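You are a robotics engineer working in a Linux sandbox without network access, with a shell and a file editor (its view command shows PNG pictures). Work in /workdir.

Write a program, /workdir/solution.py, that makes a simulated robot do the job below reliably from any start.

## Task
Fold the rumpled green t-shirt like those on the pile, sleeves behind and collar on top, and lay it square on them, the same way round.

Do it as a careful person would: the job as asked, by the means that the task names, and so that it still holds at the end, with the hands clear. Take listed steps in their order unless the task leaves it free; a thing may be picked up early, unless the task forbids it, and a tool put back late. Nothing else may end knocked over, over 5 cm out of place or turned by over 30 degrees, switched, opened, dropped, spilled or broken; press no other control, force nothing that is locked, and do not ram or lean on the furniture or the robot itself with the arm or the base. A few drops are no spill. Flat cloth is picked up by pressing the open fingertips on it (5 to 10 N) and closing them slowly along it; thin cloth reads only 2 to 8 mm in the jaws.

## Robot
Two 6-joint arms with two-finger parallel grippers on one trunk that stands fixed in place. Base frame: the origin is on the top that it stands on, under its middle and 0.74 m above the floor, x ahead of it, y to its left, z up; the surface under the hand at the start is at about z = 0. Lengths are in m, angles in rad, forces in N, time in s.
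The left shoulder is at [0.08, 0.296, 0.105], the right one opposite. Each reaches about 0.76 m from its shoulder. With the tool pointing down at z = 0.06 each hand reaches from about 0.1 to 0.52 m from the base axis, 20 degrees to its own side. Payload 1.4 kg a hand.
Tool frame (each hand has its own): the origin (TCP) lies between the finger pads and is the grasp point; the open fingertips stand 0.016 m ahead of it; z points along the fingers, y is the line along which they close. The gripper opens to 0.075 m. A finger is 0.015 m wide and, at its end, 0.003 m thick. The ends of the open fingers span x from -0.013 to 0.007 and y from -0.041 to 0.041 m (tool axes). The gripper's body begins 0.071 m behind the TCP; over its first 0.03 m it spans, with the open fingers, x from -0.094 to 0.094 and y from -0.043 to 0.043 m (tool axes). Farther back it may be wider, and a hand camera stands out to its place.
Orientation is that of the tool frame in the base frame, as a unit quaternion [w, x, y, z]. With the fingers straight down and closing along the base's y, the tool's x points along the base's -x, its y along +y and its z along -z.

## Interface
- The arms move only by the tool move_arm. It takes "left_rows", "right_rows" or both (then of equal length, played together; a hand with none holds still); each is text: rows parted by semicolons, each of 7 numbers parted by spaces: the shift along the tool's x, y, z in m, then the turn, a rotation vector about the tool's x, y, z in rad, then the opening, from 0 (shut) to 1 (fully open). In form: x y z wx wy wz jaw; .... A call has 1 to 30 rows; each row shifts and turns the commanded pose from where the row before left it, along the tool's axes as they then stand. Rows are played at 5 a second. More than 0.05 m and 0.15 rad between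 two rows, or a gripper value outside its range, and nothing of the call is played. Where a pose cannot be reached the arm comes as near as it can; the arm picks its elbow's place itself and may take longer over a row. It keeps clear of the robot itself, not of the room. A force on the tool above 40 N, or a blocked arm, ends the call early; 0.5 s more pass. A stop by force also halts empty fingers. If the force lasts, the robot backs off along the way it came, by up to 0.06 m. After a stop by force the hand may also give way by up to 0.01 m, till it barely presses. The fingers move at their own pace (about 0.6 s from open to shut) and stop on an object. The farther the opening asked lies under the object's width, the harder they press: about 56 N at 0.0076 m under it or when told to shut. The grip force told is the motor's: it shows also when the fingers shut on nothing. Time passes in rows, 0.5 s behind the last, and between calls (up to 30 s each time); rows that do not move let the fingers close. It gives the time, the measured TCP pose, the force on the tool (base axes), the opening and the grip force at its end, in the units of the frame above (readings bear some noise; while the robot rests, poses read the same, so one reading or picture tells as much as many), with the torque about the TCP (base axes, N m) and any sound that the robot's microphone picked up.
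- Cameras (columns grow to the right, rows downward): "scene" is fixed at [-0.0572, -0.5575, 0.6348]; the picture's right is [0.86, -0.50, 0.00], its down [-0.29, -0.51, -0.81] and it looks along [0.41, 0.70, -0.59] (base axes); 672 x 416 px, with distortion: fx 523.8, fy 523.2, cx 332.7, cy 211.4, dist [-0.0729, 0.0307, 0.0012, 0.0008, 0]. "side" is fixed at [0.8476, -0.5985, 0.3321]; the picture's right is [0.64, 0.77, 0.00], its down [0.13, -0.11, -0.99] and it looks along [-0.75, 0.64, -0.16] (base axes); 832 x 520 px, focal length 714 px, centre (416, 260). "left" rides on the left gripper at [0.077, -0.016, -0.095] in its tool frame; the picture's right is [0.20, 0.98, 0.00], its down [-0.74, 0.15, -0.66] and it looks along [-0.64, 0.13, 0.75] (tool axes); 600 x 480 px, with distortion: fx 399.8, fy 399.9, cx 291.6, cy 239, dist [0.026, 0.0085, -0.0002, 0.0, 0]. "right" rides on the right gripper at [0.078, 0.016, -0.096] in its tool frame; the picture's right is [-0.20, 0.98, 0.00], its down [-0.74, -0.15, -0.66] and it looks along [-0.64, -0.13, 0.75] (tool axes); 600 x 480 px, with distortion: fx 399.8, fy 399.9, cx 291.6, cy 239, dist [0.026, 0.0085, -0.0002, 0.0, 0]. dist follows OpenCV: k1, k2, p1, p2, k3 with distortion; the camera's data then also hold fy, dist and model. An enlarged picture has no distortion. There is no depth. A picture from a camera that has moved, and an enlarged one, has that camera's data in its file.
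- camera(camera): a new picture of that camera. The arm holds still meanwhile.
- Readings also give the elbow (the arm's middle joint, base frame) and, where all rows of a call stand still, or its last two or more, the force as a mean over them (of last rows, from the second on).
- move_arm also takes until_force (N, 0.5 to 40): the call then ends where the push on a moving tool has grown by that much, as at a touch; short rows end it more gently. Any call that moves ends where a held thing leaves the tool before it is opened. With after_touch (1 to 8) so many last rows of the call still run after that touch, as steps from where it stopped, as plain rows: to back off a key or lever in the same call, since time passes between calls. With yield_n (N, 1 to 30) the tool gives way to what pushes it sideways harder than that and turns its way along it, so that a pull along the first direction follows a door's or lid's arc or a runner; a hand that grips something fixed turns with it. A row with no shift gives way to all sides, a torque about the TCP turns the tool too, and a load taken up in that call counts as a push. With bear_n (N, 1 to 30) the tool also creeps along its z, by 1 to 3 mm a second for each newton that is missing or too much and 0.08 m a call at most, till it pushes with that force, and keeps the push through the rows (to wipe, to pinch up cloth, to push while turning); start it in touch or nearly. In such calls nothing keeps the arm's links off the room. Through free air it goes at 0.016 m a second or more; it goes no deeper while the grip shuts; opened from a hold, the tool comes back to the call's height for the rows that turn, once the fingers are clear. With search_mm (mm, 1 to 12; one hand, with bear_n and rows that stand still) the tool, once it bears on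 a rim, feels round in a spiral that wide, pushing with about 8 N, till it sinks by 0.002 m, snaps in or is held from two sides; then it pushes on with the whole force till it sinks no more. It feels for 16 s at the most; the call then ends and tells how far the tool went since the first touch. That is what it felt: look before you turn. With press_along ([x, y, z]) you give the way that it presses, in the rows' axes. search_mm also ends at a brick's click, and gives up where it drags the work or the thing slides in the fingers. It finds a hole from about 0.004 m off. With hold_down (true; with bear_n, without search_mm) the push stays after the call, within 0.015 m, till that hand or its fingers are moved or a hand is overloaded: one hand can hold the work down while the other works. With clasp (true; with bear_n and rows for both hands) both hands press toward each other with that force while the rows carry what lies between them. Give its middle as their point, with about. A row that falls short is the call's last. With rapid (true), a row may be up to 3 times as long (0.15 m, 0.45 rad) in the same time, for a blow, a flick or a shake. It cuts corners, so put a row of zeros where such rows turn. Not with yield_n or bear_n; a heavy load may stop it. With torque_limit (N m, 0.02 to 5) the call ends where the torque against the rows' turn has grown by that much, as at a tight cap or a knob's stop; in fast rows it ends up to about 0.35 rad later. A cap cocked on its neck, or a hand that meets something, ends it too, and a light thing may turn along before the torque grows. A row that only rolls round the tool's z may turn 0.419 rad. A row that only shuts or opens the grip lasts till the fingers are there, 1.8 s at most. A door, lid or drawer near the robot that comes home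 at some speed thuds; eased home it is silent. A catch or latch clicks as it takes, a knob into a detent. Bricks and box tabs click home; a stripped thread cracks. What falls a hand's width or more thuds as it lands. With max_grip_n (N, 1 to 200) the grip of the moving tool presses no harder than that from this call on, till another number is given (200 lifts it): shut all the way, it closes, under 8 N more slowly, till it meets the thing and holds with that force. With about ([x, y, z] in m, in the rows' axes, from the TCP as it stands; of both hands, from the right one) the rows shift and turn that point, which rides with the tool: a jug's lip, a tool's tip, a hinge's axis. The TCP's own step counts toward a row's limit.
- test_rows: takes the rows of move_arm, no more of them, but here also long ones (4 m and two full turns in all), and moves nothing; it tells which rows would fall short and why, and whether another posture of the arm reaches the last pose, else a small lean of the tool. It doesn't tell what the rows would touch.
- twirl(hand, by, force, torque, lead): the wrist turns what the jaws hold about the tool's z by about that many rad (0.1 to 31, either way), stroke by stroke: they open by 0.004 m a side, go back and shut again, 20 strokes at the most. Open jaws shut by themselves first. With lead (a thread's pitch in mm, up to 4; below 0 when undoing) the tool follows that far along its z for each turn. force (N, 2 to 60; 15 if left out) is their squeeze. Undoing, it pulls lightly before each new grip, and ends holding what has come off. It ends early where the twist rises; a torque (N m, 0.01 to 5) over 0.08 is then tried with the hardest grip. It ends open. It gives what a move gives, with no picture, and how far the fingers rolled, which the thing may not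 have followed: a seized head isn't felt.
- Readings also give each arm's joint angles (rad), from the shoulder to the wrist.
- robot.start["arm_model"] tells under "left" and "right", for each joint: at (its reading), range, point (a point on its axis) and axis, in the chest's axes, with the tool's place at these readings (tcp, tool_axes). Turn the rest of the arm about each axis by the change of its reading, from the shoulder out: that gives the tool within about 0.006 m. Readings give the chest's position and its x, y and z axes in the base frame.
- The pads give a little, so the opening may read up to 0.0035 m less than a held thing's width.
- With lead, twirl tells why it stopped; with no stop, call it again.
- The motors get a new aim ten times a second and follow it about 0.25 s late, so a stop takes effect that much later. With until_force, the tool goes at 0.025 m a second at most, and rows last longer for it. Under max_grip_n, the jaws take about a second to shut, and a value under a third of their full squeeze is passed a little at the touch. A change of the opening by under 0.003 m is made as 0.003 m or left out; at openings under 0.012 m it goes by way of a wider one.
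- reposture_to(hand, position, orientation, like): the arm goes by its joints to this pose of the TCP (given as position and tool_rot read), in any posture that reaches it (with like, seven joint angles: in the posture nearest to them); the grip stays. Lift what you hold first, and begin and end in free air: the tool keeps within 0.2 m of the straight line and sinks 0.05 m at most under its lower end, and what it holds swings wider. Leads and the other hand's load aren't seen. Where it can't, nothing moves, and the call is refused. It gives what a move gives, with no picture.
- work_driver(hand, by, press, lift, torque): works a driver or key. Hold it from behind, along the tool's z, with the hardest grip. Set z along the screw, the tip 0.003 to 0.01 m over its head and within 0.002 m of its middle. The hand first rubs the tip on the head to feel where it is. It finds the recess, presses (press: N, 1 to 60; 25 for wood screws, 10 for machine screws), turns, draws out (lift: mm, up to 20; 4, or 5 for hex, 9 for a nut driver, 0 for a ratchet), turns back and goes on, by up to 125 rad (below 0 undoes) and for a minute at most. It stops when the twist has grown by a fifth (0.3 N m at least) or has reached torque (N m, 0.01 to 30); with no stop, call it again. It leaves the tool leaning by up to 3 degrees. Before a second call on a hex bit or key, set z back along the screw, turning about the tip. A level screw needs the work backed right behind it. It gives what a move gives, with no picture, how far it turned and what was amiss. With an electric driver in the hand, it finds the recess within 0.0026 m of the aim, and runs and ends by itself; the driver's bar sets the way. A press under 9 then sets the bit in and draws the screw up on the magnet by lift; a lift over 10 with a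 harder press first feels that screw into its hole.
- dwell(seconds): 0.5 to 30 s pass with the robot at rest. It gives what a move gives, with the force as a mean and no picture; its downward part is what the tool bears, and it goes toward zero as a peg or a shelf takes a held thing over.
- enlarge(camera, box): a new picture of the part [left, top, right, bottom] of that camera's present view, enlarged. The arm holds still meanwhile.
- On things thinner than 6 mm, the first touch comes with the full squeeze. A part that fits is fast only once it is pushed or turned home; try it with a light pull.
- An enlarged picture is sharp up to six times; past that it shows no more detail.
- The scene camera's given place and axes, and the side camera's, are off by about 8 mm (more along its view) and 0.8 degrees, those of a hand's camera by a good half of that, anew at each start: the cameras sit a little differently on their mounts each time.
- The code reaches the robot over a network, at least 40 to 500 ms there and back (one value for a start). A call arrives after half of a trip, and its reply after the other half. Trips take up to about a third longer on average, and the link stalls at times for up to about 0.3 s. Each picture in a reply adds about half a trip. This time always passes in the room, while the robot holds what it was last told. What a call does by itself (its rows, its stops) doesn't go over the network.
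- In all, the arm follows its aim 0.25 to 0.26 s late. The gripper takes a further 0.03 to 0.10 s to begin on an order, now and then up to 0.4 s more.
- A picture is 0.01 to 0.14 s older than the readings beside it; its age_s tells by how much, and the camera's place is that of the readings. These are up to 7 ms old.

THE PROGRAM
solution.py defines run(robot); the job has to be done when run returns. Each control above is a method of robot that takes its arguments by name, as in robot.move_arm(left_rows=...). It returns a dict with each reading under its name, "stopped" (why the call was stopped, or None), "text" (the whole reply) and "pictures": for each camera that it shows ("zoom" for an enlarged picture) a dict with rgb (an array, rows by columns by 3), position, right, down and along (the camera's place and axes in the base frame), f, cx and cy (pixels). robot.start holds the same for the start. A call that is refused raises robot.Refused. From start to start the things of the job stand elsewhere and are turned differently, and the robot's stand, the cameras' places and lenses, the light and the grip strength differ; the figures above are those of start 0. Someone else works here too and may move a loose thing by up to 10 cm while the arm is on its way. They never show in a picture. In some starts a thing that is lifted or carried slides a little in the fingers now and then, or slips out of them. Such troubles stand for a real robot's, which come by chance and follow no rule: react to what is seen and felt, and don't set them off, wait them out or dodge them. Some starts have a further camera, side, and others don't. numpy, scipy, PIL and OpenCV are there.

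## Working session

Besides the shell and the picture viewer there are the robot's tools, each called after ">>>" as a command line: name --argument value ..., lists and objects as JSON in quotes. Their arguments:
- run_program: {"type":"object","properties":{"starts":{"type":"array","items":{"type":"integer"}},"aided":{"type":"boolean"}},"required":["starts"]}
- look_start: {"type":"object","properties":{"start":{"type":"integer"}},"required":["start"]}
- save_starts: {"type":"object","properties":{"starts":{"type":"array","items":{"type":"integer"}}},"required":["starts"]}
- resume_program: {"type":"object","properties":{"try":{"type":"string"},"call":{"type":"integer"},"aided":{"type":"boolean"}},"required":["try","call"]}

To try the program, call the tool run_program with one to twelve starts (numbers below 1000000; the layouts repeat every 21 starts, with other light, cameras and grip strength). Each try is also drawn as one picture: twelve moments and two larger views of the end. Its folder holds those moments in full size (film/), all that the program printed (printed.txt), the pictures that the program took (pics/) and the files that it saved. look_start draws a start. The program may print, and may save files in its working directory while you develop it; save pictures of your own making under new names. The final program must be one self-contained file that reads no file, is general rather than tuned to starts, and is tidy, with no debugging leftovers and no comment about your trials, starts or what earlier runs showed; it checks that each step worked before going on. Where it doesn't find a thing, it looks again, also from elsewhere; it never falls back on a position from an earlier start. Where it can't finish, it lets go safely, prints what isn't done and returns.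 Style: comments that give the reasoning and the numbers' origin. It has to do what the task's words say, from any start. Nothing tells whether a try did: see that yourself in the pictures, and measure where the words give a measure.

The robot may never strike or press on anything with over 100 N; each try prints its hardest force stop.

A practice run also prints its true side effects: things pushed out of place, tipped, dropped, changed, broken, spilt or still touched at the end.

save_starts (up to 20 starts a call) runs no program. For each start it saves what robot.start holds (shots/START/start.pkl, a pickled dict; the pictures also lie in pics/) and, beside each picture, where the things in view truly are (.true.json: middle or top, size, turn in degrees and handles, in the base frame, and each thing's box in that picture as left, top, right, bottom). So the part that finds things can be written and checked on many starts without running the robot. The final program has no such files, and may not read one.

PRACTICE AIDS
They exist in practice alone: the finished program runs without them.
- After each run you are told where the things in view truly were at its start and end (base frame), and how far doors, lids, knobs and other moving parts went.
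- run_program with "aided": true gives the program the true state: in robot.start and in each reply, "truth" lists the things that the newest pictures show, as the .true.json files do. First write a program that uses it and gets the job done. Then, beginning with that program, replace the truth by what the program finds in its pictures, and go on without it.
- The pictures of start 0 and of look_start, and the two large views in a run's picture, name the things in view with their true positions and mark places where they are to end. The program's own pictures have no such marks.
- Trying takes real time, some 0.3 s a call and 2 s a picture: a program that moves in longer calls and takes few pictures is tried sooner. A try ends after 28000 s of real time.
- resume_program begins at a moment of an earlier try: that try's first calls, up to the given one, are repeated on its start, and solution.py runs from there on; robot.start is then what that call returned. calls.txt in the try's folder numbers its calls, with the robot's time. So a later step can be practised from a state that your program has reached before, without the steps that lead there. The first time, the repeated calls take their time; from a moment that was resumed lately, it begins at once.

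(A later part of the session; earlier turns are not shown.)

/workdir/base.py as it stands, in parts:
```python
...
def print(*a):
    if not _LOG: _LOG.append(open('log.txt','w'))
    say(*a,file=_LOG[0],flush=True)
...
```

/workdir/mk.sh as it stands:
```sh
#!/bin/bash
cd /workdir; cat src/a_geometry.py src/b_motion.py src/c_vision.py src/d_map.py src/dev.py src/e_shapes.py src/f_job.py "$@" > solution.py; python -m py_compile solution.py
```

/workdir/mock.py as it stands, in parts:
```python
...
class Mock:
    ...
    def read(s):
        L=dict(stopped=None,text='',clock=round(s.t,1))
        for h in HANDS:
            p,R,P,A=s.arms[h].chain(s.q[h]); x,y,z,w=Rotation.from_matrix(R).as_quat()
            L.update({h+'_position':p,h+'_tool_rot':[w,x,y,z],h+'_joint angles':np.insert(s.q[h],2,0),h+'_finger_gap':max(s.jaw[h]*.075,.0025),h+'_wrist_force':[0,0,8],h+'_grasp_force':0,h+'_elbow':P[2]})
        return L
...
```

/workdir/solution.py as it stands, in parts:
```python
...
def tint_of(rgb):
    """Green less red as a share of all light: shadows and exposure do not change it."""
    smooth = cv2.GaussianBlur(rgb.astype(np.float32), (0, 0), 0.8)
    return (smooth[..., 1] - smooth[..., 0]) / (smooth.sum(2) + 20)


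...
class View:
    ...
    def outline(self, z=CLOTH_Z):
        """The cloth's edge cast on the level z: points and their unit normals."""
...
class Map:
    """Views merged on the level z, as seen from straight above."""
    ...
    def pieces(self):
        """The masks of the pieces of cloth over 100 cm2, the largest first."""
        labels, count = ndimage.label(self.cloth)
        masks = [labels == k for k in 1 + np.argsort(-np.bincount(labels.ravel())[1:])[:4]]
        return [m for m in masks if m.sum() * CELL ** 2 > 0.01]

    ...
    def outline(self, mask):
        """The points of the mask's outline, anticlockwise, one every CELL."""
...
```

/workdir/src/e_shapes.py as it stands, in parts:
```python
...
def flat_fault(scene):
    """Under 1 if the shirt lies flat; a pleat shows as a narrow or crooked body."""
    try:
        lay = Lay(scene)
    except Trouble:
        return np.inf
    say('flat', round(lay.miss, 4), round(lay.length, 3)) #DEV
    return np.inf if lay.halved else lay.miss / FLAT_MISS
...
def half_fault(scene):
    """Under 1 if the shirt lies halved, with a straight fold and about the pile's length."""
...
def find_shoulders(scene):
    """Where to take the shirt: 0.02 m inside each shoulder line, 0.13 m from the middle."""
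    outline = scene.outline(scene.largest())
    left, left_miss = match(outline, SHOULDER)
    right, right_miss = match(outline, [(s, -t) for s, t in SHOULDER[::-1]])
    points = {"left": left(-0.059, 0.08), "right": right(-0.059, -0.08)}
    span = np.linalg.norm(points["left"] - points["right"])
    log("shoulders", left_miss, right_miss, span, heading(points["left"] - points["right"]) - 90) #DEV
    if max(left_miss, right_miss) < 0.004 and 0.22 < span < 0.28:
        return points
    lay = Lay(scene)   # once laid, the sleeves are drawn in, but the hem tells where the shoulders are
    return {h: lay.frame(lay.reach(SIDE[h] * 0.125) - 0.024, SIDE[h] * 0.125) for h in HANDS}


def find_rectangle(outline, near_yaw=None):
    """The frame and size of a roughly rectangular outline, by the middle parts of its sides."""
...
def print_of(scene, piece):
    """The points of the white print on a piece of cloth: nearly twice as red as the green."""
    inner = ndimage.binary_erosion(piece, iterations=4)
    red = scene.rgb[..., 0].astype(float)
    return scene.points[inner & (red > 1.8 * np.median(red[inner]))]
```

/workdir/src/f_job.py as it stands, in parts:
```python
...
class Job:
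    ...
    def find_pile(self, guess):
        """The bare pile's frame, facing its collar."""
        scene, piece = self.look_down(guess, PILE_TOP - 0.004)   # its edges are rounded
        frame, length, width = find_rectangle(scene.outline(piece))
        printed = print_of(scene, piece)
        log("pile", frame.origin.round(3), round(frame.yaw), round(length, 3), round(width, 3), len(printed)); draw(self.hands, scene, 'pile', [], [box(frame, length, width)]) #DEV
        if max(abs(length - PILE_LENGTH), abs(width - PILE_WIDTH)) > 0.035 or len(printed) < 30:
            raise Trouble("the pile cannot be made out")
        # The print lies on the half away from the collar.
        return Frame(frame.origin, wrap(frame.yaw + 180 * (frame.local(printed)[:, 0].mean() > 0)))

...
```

>>> run_program --starts '[0,1,2,3,4,5,7,8,9,10,12,13]' --aided true

```text
start 0: the program ran to its end; ended at 116 s after 72 calls; force stops 0; side effects: none; picture: runs/031_start0/film.png
truly, at the start (base frame, m): green t-shirt middle [0.252, 0.024, 0.009], its own corners (two of the hem, then the upper outer ends) [[0.054, 0.009, 0.002], [0.245, -0.136, 0.002], [0.403, -0.12, 0.002], [0.18, 0.248, 0.003]], the middle of its top edge [0.404, 0.105, 0.002], 64% lying open; folded green t-shirt middle [0.506, -0.296, 0.031], turned -44.0 degrees; folded green t-shirt middle [0.519, -0.294, 0.01], turned -46.0 degrees
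truly, at the end (base frame, m): green t-shirt middle [0.252, 0.024, 0.009], its own corners (two of the hem, then the upper outer ends) [[0.054, 0.009, 0.002], [0.245, -0.136, 0.002], [0.403, -0.12, 0.002], [0.18, 0.248, 0.003]], the middle of its top edge [0.404, 0.105, 0.002], 64% lying open; folded green t-shirt middle [0.506, -0.296, 0.031], turned -44.0 degrees; folded green t-shirt middle [0.519, -0.294, 0.01], turned -46.0 degrees
{'PAT': 1}
 pile [506, -296, -44.0]
Once more: the shirt does not lie as it was laid
Once more: the shirt does not lie as it was laid
Once more: the shirt does not lie as it was laid
Once more: the shirt does not lie as it was laid
TROUBLE Traceback (most recent call last):
  File "solution.py", line 1113, in run
    try: J.work()
         ~~~~~~^^
  File "solution.py", line 1078, in work
    scene = self.repeat(self.spread, scene, flat_fault)
  File "solution.py", line 1053, in repeat
    raise Trouble("the shirt will not lie smooth")
<run_path>.Trouble: the shirt will not lie smooth

start 1: the program ran to its end; ended at 107 s after 72 calls; force stops 0; side effects: none; picture: runs/031_start1/film.png
truly, at the start (base frame, m): green t-shirt middle [0.238, 0.058, 0.009], its own corners (two of the hem, then the upper outer ends) [[0.043, 0.021, 0.002], [0.248, -0.102, 0.002], [0.404, -0.069, 0.002], [0.142, 0.273, 0.003]], the middle of its top edge [0.38, 0.155, 0.002], 63% lying open; folded green t-shirt middle [0.506, -0.296, 0.031], turned -44.0 degrees; folded green t-shirt middle [0.519, -0.294, 0.01], turned -46.0 degrees
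truly, at the end (base frame, m): green t-shirt middle [0.238, 0.058, 0.009], its own corners (two of the hem, then the upper outer ends) [[0.043, 0.021, 0.002], [0.248, -0.102, 0.002], [0.404, -0.069, 0.002], [0.142, 0.273, 0.003]], the middle of its top edge [0.38, 0.155, 0.002], 63% lying open; folded green t-shirt middle [0.506, -0.296, 0.031], turned -44.0 degrees; folded green t-shirt middle [0.519, -0.294, 0.01], turned -46.0 degrees
{'PAT': 1}
 pile [506, -296, -44.0]
Once more: the shirt does not lie as it was laid
Once more: the shirt does not lie as it was laid
Once more: the shirt does not lie as it was laid
Once more: the shirt does not lie as it was laid
TROUBLE Traceback (most recent call last):
  File "solution.py", line 1113, in run
    try: J.work()
         ~~~~~~^^
  File "solution.py", line 1078, in work
    scene = self.repeat(self.spread, scene, flat_fault)
  File "solution.py", line 1053, in repeat
    raise Trouble("the shirt will not lie smooth")
<run_path>.Trouble: the shirt will not lie smooth

start 2: the program ran to its end; ended at 118 s after 72 calls; force stops 0; side effects: none; picture: runs/031_start2/film.png
truly, at the start (base frame, m): green t-shirt middle [0.291, -0.058, 0.009], its own corners (two of the hem, then the upper outer ends) [[0.174, 0.104, 0.002], [0.151, -0.135, 0.002], [0.247, -0.262, 0.002], [0.444, 0.121, 0.003]], the middle of its top edge [0.44, -0.145, 0.002], 63% lying open; folded green t-shirt middle [0.248, -0.467, 0.031], turned -89.0 degrees; folded green t-shirt middle [0.259, -0.474, 0.01], turned -91.0 degrees
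truly, at the end (base frame, m): green t-shirt middle [0.291, -0.058, 0.009], its own corners (two of the hem, then the upper outer ends) [[0.174, 0.104, 0.002], [0.151, -0.135, 0.002], [0.247, -0.262, 0.002], [0.444, 0.121, 0.003]], the middle of its top edge [0.44, -0.145, 0.002], 63% lying open; folded green t-shirt middle [0.248, -0.467, 0.031], turned -89.0 degrees; folded green t-shirt middle [0.259, -0.474, 0.01], turned -91.0 degrees
{'FLAT_MISS': 0.0013}
 pile [248, -467, -89.0]
Once more: the shirt does not lie as it was laid
Once more: the shirt does not lie as it was laid
Once more: the shirt does not lie as it was laid
Once more: the shirt does not lie as it was laid
TROUBLE Traceback (most recent call last):
  File "solution.py", line 1113, in run
    try: J.work()
         ~~~~~~^^
  File "solution.py", line 1078, in work
    scene = self.repeat(self.spread, scene, flat_fault)
  File "solution.py", line 1053, in repeat
    raise Trouble("the shirt will not lie smooth")
<run_path>.Trouble: the shirt will not lie smooth

start 3: the program ran to its end; ended at 131 s after 72 calls; force stops 0; side effects: none; picture: runs/031_start3/film.png
truly, at the start (base frame, m): green t-shirt middle [0.274, -0.023, 0.009], its own corners (two of the hem, then the upper outer ends) [[0.162, 0.141, 0.002], [0.131, -0.097, 0.002], [0.224, -0.226, 0.002], [0.432, 0.151, 0.003]], the middle of its top edge [0.42, -0.115, 0.002], 64% lying open; folded green t-shirt middle [0.298, -0.417, 0.031], turned -89.0 degrees; folded green t-shirt middle [0.309, -0.424, 0.01], turned -91.0 degrees
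truly, at the end (base frame, m): green t-shirt middle [0.274, -0.023, 0.009], its own corners (two of the hem, then the upper outer ends) [[0.162, 0.141, 0.002], [0.131, -0.097, 0.002], [0.224, -0.226, 0.002], [0.432, 0.151, 0.003]], the middle of its top edge [0.42, -0.115, 0.002], 64% lying open; folded green t-shirt middle [0.298, -0.417, 0.031], turned -89.0 degrees
{'PAT': 1}
 pile [298, -417, -89.0]
Once more: the shirt does not lie as it was laid
Once more: the shirt does not lie as it was laid
Once more: the shirt does not lie as it was laid
Once more: the shirt does not lie as it was laid
TROUBLE Traceback (most recent call last):
  File "solution.py", line 1113, in run
    try: J.work()
         ~~~~~~^^
  File "solution.py", line 1078, in work
    scene = self.repeat(self.spread, scene, flat_fault)
  File "solution.py", line 1053, in repeat
    raise Trouble("the shirt will not lie smooth")
<run_path>.Trouble: the shirt will not lie smooth

start 4: the program ran to its end; ended at 110 s after 72 calls; force stops 0; side effects: none; picture: runs/031_start4/film.png
truly, at the start (base frame, m): green t-shirt middle [0.243, 0.03, 0.009], its own corners (two of the hem, then the upper outer ends) [[0.047, 0.069, 0.002], [0.193, -0.122, 0.002], [0.349, -0.15, 0.002], [0.233, 0.265, 0.003]], the middle of its top edge [0.41, 0.068, 0.002], 63% lying open; folded green t-shirt middle [0.541, -0.331, 0.031], turned -44.0 degrees; folded green t-shirt middle [0.554, -0.329, 0.01], turned -46.0 degrees
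truly, at the end (base frame, m): green t-shirt middle [0.243, 0.03, 0.009], its own corners (two of the hem, then the upper outer ends) [[0.047, 0.069, 0.002], [0.193, -0.122, 0.002], [0.349, -0.15, 0.002], [0.233, 0.265, 0.003]], the middle of its top edge [0.41, 0.068, 0.002], 63% lying open; folded green t-shirt middle [0.541, -0.331, 0.031], turned -44.0 degrees; folded green t-shirt middle [0.554, -0.329, 0.01], turned -46.0 degrees
{'PAT': 1}
 pile [541, -331, -44.0]
Once more: the shirt does not lie as it was laid
Once more: the shirt does not lie as it was laid
Once more: the shirt does not lie as it was laid
Once more: the shirt does not lie as it was laid
TROUBLE Traceback (most recent call last):
  File "solution.py", line 1113, in run
    try: J.work()
         ~~~~~~^^
  File "solution.py", line 1078, in work
    scene = self.repeat(self.spread, scene, flat_fault)
  File "solution.py", line 1053, in repeat
    raise Trouble("the shirt will not lie smooth")
<run_path>.Trouble: the shirt will not lie smooth

start 5: the program ran to its end; ended at 121 s after 72 calls; force stops 0; side effects: none; picture: runs/031_start5/film.png
truly, at the start (base frame, m): green t-shirt middle [0.228, -0.015, 0.009], its own corners (two of the hem, then the upper outer ends) [[0.035, -0.062, 0.002], [0.247, -0.174, 0.002], [0.401, -0.133, 0.002], [0.121, 0.195, 0.003]], the middle of its top edge [0.365, 0.09, 0.002], 64% lying open; folded green t-shirt middle [0.506, -0.296, 0.031], turned -44.0 degrees; folded green t-shirt middle [0.519, -0.294, 0.01], turned -46.0 degrees
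truly, at the end (base frame, m): green t-shirt middle [0.228, -0.015, 0.009], its own corners (two of the hem, then the upper outer ends) [[0.035, -0.062, 0.002], [0.247, -0.174, 0.002], [0.401, -0.133, 0.002], [0.121, 0.195, 0.003]], the middle of its top edge [0.365, 0.09, 0.002], 64% lying open; folded green t-shirt middle [0.506, -0.296, 0.031], turned -44.0 degrees; folded green t-shirt middle [0.519, -0.294, 0.01], turned -46.0 degrees
{'SIDE_OPENING': 0.045}
 pile [506, -296, -44.0]
Once more: the shirt does not lie as it was laid
Once more: the shirt does not lie as it was laid
Once more: the shirt does not lie as it was laid
Once more: the shirt does not lie as it was laid
TROUBLE Traceback (most recent call last):
  File "solution.py", line 1113, in run
    try: J.work()
         ~~~~~~^^
  File "solution.py", line 1078, in work
    scene = self.repeat(self.spread, scene, flat_fault)
  File "solution.py", line 1053, in repeat
    raise Trouble("the shirt will not lie smooth")
<run_path>.Trouble: the shirt will not lie smooth

start 7: the program ran to its end; ended at 124 s after 72 calls; force stops 0; side effects: none; picture: runs/031_start7/film.png
truly, at the start (base frame, m): green t-shirt middle [0.238, 0.024, 0.009], its own corners (two of the hem, then the upper outer ends) [[0.043, 0.065, 0.002], [0.187, -0.127, 0.002], [0.343, -0.156, 0.002], [0.231, 0.26, 0.003]], the middle of its top edge [0.407, 0.06, 0.002], 64% lying open; folded green t-shirt middle [0.506, -0.296, 0.031], turned -44.0 degrees; folded green t-shirt middle [0.519, -0.294, 0.01], turned -46.0 degrees
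truly, at the end (base frame, m): green t-shirt middle [0.238, 0.024, 0.009], its own corners (two of the hem, then the upper outer ends) [[0.043, 0.065, 0.002], [0.187, -0.127, 0.002], [0.343, -0.156, 0.002], [0.231, 0.26, 0.003]], the middle of its top edge [0.407, 0.06, 0.002], 64% lying open; folded green t-shirt middle [0.506, -0.296, 0.031], turned -44.0 degrees; folded green t-shirt middle [0.519, -0.294, 0.01], turned -46.0 degrees
{'SIDE_OPENING': 0.045, 'PAT': 1}
 pile [506, -296, -44.0]
Once more: the shirt does not lie as it was laid
Once more: the shirt does not lie as it was laid
Once more: the shirt does not lie as it was laid
Once more: the shirt does not lie as it was laid
TROUBLE Traceback (most recent call last):
  File "solution.py", line 1113, in run
    try: J.work()
         ~~~~~~^^
  File "solution.py", line 1078, in work
    scene = self.repeat(self.spread, scene, flat_fault)
  File "solution.py", line 1053, in repeat
    raise Trouble("the shirt will not lie smooth")
<run_path>.Trouble: the shirt will not lie smooth

start 8: the program ran to its end; ended at 106 s after 72 calls; force stops 0; side effects: none; picture: runs/031_start8/film.png
truly, at the start (base frame, m): green t-shirt middle [0.244, -0.036, 0.009], its own corners (two of the hem, then the upper outer ends) [[0.055, -0.098, 0.002], [0.275, -0.193, 0.002], [0.425, -0.14, 0.002], [0.119, 0.164, 0.003]], the middle of its top edge [0.371, 0.08, 0.002], 64% lying open; folded green t-shirt middle [0.506, -0.296, 0.031], turned -44.0 degrees; folded green t-shirt middle [0.519, -0.294, 0.01], turned -46.0 degrees
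truly, at the end (base frame, m): green t-shirt middle [0.244, -0.036, 0.009], its own corners (two of the hem, then the upper outer ends) [[0.055, -0.098, 0.002], [0.275, -0.193, 0.002], [0.425, -0.14, 0.002], [0.119, 0.164, 0.003]], the middle of its top edge [0.371, 0.08, 0.002], 64% lying open; folded green t-shirt middle [0.506, -0.296, 0.031], turned -44.0 degrees; folded green t-shirt middle [0.519, -0.294, 0.01], turned -46.0 degrees
{'HALF_PATH': [[0.1, 0.15, 15], [0.25, 0.225, 52], [0.22, 0.19, 48], [0.12, 0.11, 40], [0.008, 0.016, 28]]}
 pile [506, -296, -44.0]
Once more: the shirt does not lie as it was laid
Once more: the shirt does not lie as it was laid
Once more: the shirt does not lie as it was laid
Once more: the shirt does not lie as it was laid
TROUBLE Traceback (most recent call last):
  File "solution.py", line 1113, in run
    try: J.work()
         ~~~~~~^^
  File "solution.py", line 1078, in work
    scene = self.repeat(self.spread, scene, flat_fault)
  File "solution.py", line 1053, in repeat
    raise Trouble("the shirt will not lie smooth")
<run_path>.Trouble: the shirt will not lie smooth

start 9: the program ran to its end; ended at 124 s after 72 calls; force stops 0; side effects: none; picture: runs/031_start9/film.png
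truly, at the start (base frame, m): green t-shirt middle [0.221, -0.092, 0.009], its own corners (two of the hem, then the upper outer ends) [[0.087, 0.056, 0.002], [0.09, -0.184, 0.002], [0.199, -0.3, 0.002], [0.354, 0.102, 0.003]], the middle of its top edge [0.378, -0.162, 0.002], 64% lying open; folded green t-shirt middle [0.198, -0.517, 0.031], turned -89.0 degrees; folded green t-shirt middle [0.209, -0.524, 0.01], turned -91.0 degrees
truly, at the end (base frame, m): green t-shirt middle [0.221, -0.092, 0.009], its own corners (two of the hem, then the upper outer ends) [[0.087, 0.056, 0.002], [0.09, -0.184, 0.002], [0.199, -0.3, 0.002], [0.354, 0.102, 0.003]], the middle of its top edge [0.378, -0.162, 0.002], 64% lying open; folded green t-shirt middle [0.198, -0.517, 0.031], turned -89.0 degrees; folded green t-shirt middle [0.209, -0.524, 0.01], turned -91.0 degrees
{'SIDE_OPENING': 0.045}
 pile [198, -517, -89.0]
Once more: the shirt does not lie as it was laid
Once more: the shirt does not lie as it was laid
Once more: the shirt does not lie as it was laid
Once more: the shirt does not lie as it was laid
TROUBLE Traceback (most recent call last):
  File "solution.py", line 1113, in run
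    try: J.work()
         ~~~~~~^^
  File "solution.py", line 1078, in work
    scene = self.repeat(self.spread, scene, flat_fault)
  File "solution.py", line 1053, in repeat
    raise Trouble("the shirt will not lie smooth")
<run_path>.Trouble: the shirt will not lie smooth

start 10: the program ran to its end; ended at 120 s after 72 calls; force stops 0; side effects: none; picture: runs/031_start10/film.png
truly, at the start (base frame, m): green t-shirt middle [0.291, 0.029, 0.009], its own corners (two of the hem, then the upper outer ends) [[0.136, 0.155, 0.002], [0.176, -0.082, 0.002], [0.302, -0.179, 0.002], [0.392, 0.242, 0.003]], the middle of its top edge [0.457, -0.016, 0.002], 64% lying open; folded green t-shirt middle [0.298, -0.417, 0.031], turned -89.0 degrees; folded green t-shirt middle [0.309, -0.424, 0.01], turned -91.0 degrees
truly, at the end (base frame, m): green t-shirt middle [0.291, 0.029, 0.009], its own corners (two of the hem, then the upper outer ends) [[0.136, 0.155, 0.002], [0.176, -0.082, 0.002], [0.302, -0.179, 0.002], [0.392, 0.242, 0.003]], the middle of its top edge [0.457, -0.016, 0.002], 64% lying open; folded green t-shirt middle [0.298, -0.417, 0.031], turned -89.0 degrees; folded green t-shirt middle [0.309, -0.424, 0.01], turned -91.0 degrees
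{'HALF_PATH': [[0.1, 0.15, 15], [0.25, 0.225, 52], [0.18, 0.2, 48], [0.09, 0.15, 40], [0.008, 0.016, 28]]}
 pile [298, -417, -89.0]
Once more: the shirt does not lie as it was laid
Once more: the shirt does not lie as it was laid
Once more: the shirt does not lie as it was laid
Once more: the shirt does not lie as it was laid
TROUBLE Traceback (most recent call last):
  File "solution.py", line 1113, in run
    try: J.work()
         ~~~~~~^^
  File "solution.py", line 1078, in work
    scene = self.repeat(self.spread, scene, flat_fault)
  File "solution.py", line 1053, in repeat
    raise Trouble("the shirt will not lie smooth")
<run_path>.Trouble: the shirt will not lie smooth

start 12: the program ran to its end; ended at 134 s after 72 calls; force stops 0; side effects: none; picture: runs/031_start12/film.png
truly, at the start (base frame, m): green t-shirt middle [0.219, -0.058, 0.009], its own corners (two of the hem, then the upper outer ends) [[0.033, -0.127, 0.002], [0.256, -0.214, 0.002], [0.404, -0.155, 0.002], [0.088, 0.138, 0.003]], the middle of its top edge [0.343, 0.062, 0.002], 64% lying open; folded green t-shirt middle [0.506, -0.296, 0.031], turned -44.0 degrees; folded green t-shirt middle [0.519, -0.294, 0.01], turned -46.0 degrees
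truly, at the end (base frame, m): green t-shirt middle [0.219, -0.058, 0.009], its own corners (two of the hem, then the upper outer ends) [[0.033, -0.127, 0.002], [0.256, -0.214, 0.002], [0.404, -0.155, 0.002], [0.088, 0.138, 0.003]], the middle of its top edge [0.343, 0.062, 0.002], 64% lying open; folded green t-shirt middle [0.506, -0.296, 0.031], turned -44.0 degrees; folded green t-shirt middle [0.519, -0.294, 0.01], turned -46.0 degrees
{'HALF_PATH': [[0.1, 0.15, 15], [0.25, 0.225, 52], [0.22, 0.19, 48], [0.12, 0.11, 40], [0.008, 0.016, 28]]}
 pile [506, -296, -44.0]
Once more: the shirt does not lie as it was laid
Once more: the shirt does not lie as it was laid
Once more: the shirt does not lie as it was laid
Once more: the shirt does not lie as it was laid
TROUBLE Traceback (most recent call last):
  File "solution.py", line 1113, in run
    try: J.work()
         ~~~~~~^^
  File "solution.py", line 1078, in work
    scene = self.repeat(self.spread, scene, flat_fault)
  File "solution.py", line 1053, in repeat
    raise Trouble("the shirt will not lie smooth")
<run_path>.Trouble: the shirt will not lie smooth

start 13: the program ran to its end; ended at 108 s after 72 calls; force stops 0; side effects: none; picture: runs/031_start13/film.png
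truly, at the start (base frame, m): green t-shirt middle [0.229, -0.064, 0.009], its own corners (two of the hem, then the upper outer ends) [[0.033, -0.099, 0.002], [0.238, -0.224, 0.002], [0.394, -0.193, 0.002], [0.135, 0.151, 0.003]], the middle of its top edge [0.372, 0.032, 0.002], 64% lying open; folded green t-shirt middle [0.506, -0.296, 0.031], turned -44.0 degrees; folded green t-shirt middle [0.519, -0.294, 0.01], turned -46.0 degrees
truly, at the end (base frame, m): green t-shirt middle [0.229, -0.064, 0.009], its own corners (two of the hem, then the upper outer ends) [[0.033, -0.099, 0.002], [0.238, -0.224, 0.002], [0.394, -0.193, 0.002], [0.135, 0.151, 0.003]], the middle of its top edge [0.372, 0.032, 0.002], 64% lying open; folded green t-shirt middle [0.506, -0.296, 0.031], turned -44.0 degrees; folded green t-shirt middle [0.519, -0.294, 0.01], turned -46.0 degrees
{'HALF_PATH': [[0.1, 0.15, 15], [0.25, 0.225, 52], [0.18, 0.2, 48], [0.09, 0.15, 40], [0.008, 0.016, 28]]}
 pile [506, -296, -44.0]
Once more: the shirt does not lie as it was laid
Once more: the shirt does not lie as it was laid
Once more: the shirt does not lie as it was laid
Once more: the shirt does not lie as it was laid
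TROUBLE Traceback (most recent call last):
  File "solution.py", line 1113, in run
    try: J.work()
         ~~~~~~^^
  File "solution.py", line 1078, in work
    scene = self.repeat(self.spread, scene, flat_fault)
  File "solution.py", line 1053, in repeat
    raise Trouble("the shirt will not lie smooth")
<run_path>.Trouble: the shirt will not lie smooth
```

```bash
cd /workdir && for r in runs/031*; do grep -h -E "^(shoulders|confirmed)" $r/log.txt | head -3 | cut -c1-120; done | head -24
```

```text
confirmed [0.99 0.99 0.76 0.86 0.97 0.97 0.97 0.9  0.95 0.97 0.96 0.97 0.97 0.91]
shoulders 0.0015101519983279064 0.0015478923526067029 0.21900243101915845 29.980548063586568
shoulders 0.0016245710707954914 0.0021970210633698506 0.20714259476099028 29.12304426079629
confirmed [1.   1.   0.82 0.88 0.99 0.96 0.93 0.92 0.95 0.98 1.   0.98 0.92 0.91]
shoulders 0.001530176687852733 0.0016740295867102386 0.21635523512467777 38.91460183766088
shoulders 0.0013031361369089446 0.0013375105042142917 0.21022400687433415 39.70411375836542
confirmed [1.   1.   0.86 0.94 0.95 1.   0.81 0.89 0.97 0.98 1.   1.   0.96 0.94]
shoulders 0.001289878444328431 0.001633712381857514 0.215099902888751 -9.494624184038628
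shoulders 0.0014686403397904397 0.001472960968492271 0.20873394995041605 -9.233613142702069
confirmed [0.96 0.96 0.73 0.75 0.9  1.   0.92 0.86 0.96 0.99 0.98 0.93 0.98 0.95]
shoulders 0.0012520593372465764 0.0014732612914466093 0.2140497478785533 48.38272303084466
shoulders 0.0015030237114894297 0.0012123483559646016 0.21079962990314483 48.68980480434294
confirmed [0.93 0.97 0.91 0.84 0.96 1.   0.85 0.93 0.98 0.88 0.99 0.94 0.93 0.99]
shoulders 0.0015487810988634098 0.0013964187037207763 0.21717306025425256 39.392051793530584
shoulders 0.0014921115115898165 0.0016429920566661314 0.21254988669192232 39.556882415614325
confirmed [1.   1.   0.89 0.94 0.98 0.99 0.87 0.96 1.   0.98 0.98 0.9  0.98 0.94]
shoulders 0.001325886546812792 0.0014497673907349037 0.2161081652875421 -25.084170479650936
shoulders 0.0016042523179514857 0.0013385982989618996 0.21074462467845576 -25.074658580185712
confirmed [1.   1.   0.91 0.9  0.98 1.   0.9  0.93 0.97 0.98 0.95 0.91 0.99 0.9 ]
shoulders 0.0014277863649717645 0.0015612056126663998 0.21757162403091565 -26.38101530293911
shoulders 0.0012762873068927 0.0013477647972211632 0.2154568718278108 -26.13111738777542
confirmed [0.96 0.99 0.84 0.74 0.99 0.95 0.86 0.95 0.97 0.9  0.97 0.93 0.99 0.94]
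shoulders 0.0016068247114751602 0.0014415228732693895 0.21930854143980374 16.69622172985558
shoulders 0.0013639412757718917 0.0012730689900012546 0.21637502948245688 16.88459617347243
```

```bash
cd /workdir && sed -i 's/0.22 < span < 0.28/0.15 < span < 0.28/' src/e_shapes.py && ./mk.sh src/z_dev.py && cat > t26.py <<'E'
import glob,os
G={}; exec(open('/workdir/solution.py').read(),G); globals().update({k:v for k,v in G.items() if not k.startswith('__')})
G['log']=lambda *a:print('    ',*a)
def load(f,z=0.003):
    m=Map([],z); im=cv2.imread(f)[::-1,::-1,::-1]; m.rgb=cv2.resize(np.ascontiguousarray(im),m.table.shape[::-1],interpolation=cv2.INTER_AREA)
    t=tint_of(cv2.medianBlur(m.rgb,3)); m.table=t<-0.035; m.cloth=ndimage.binary_fill_holes(ndimage.binary_opening(t>0.03,iterations=2)); return m
if __name__=='__main__':
  for r in sorted(glob.glob('runs/030*')):
    print(r)
    m=load(glob.glob(r+'/m_*flat.jpg')[0]); print(flat_fault(m),{h:p.round(3) for h,p in find_shoulders(m).items()})
    m=load(glob.glob(r+'/m_*half.jpg')[0]); print(half_fault(m))
    m=load(glob.glob(r+'/m_*pile.jpg')[0]); p=min(m.pieces(),key=lambda p:m.points[p][:,1].mean()); F,l,w=find_rectangle(m.outline(p)); print(F.origin.round(3),round(F.yaw,1),round(l,3),round(w,3),len(print_of(m,p)))
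E
python t26.py 2>&1 | grep -v "^     " | paste - - - - - - | cut -c1-260
```

```text
runs/030_start0	flat 0.0025 0.436	0.6220628402548225 {'left': array([0.241, 0.231, 0.   ]), 'right': array([0.484, 0.174, 0.   ])}	half 0.0048 0.225	0.5948575672625201	[ 0.496 -0.328  0.   ] 37.7 0.194 0.168 841
runs/030_start1	flat 0.0088 0.418	2.208752837934998 {'left': array([0.222, 0.201, 0.   ]), 'right': array([0.472, 0.183, 0.   ])}	half 0.0082 0.225	1.019056424345909	[ 0.442 -0.2    0.   ] 66.0 0.207 0.171 1028
runs/030_start10	flat 0.0039 0.403	0.9664949540747877 {'left': array([0.217, 0.205, 0.   ]), 'right': array([0.465, 0.167, 0.   ])}	half 0.0071 0.224	0.881548542364646	[ 0.303 -0.423  0.   ] -0.7 0.2 0.17 824
runs/030_start12	flat 0.0019 0.434	0.4805399607458246 {'left': array([0.226, 0.218, 0.   ]), 'right': array([0.473, 0.179, 0.   ])}	half 0.0039 0.229	0.49145747398883194	[ 0.524 -0.3    0.   ] 44.3 0.177 0.165 535
runs/030_start13	flat 0.0014 0.413	0.35935736083792413 {'left': array([0.231, 0.204, 0.   ]), 'right': array([0.478, 0.165, 0.   ])}	half 0.0054 0.223	0.6779634466543063	[ 0.441 -0.199  0.   ] 65.1 0.205 0.172 998
runs/030_start3	flat 0.0024 0.414	0.6121330370485402 {'left': array([0.213, 0.21 , 0.   ]), 'right': array([0.459, 0.168, 0.   ])}	half 0.0055 0.224	0.6863901451940359	[ 0.416 -0.213  0.   ] 50.5 0.198 0.167 659
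runs/030_start4	flat 0.0022 0.42	0.5455299078635142 {'left': array([0.226, 0.207, 0.   ]), 'right': array([0.475, 0.177, 0.   ])}	half 0.0021 0.22	0.2579281296318662	[ 0.558 -0.344  0.   ] 43.6 0.197 0.168 831
runs/030_start5	flat 0.0047 0.425	1.171274781565599 {'left': array([0.229, 0.208, 0.   ]), 'right': array([0.478, 0.179, 0.   ])}	half 0.0035 0.208	0.716463772130968	[ 0.525 -0.302  0.   ] 38.4 0.189 0.167 804
runs/030_start7	flat 0.0019 0.426	0.4781233152587565 {'left': array([0.231, 0.219, 0.   ]), 'right': array([0.476, 0.168, 0.   ])}	half 0.0037 0.218	0.4682220874762882	[ 0.517 -0.3    0.   ] 45.8 0.197 0.164 887
runs/030_start8	flat 0.0019 0.428	0.47624968919160937 {'left': array([0.223, 0.213, 0.   ]), 'right': array([0.471, 0.175, 0.   ])}	half 0.0051 0.236	0.6797774748236146	[ 0.501 -0.309  0.   ] 40.0 0.194 0.168 884
```

```bash
cd /workdir && sed -i 's/abs(width - PILE_WIDTH)) > 0.035/abs(width - PILE_WIDTH)) > 0.045/' src/f_job.py && ./mk.sh src/z_dev.py && rm -rf runs/031_start*/pics
```

```text
(no output)
```

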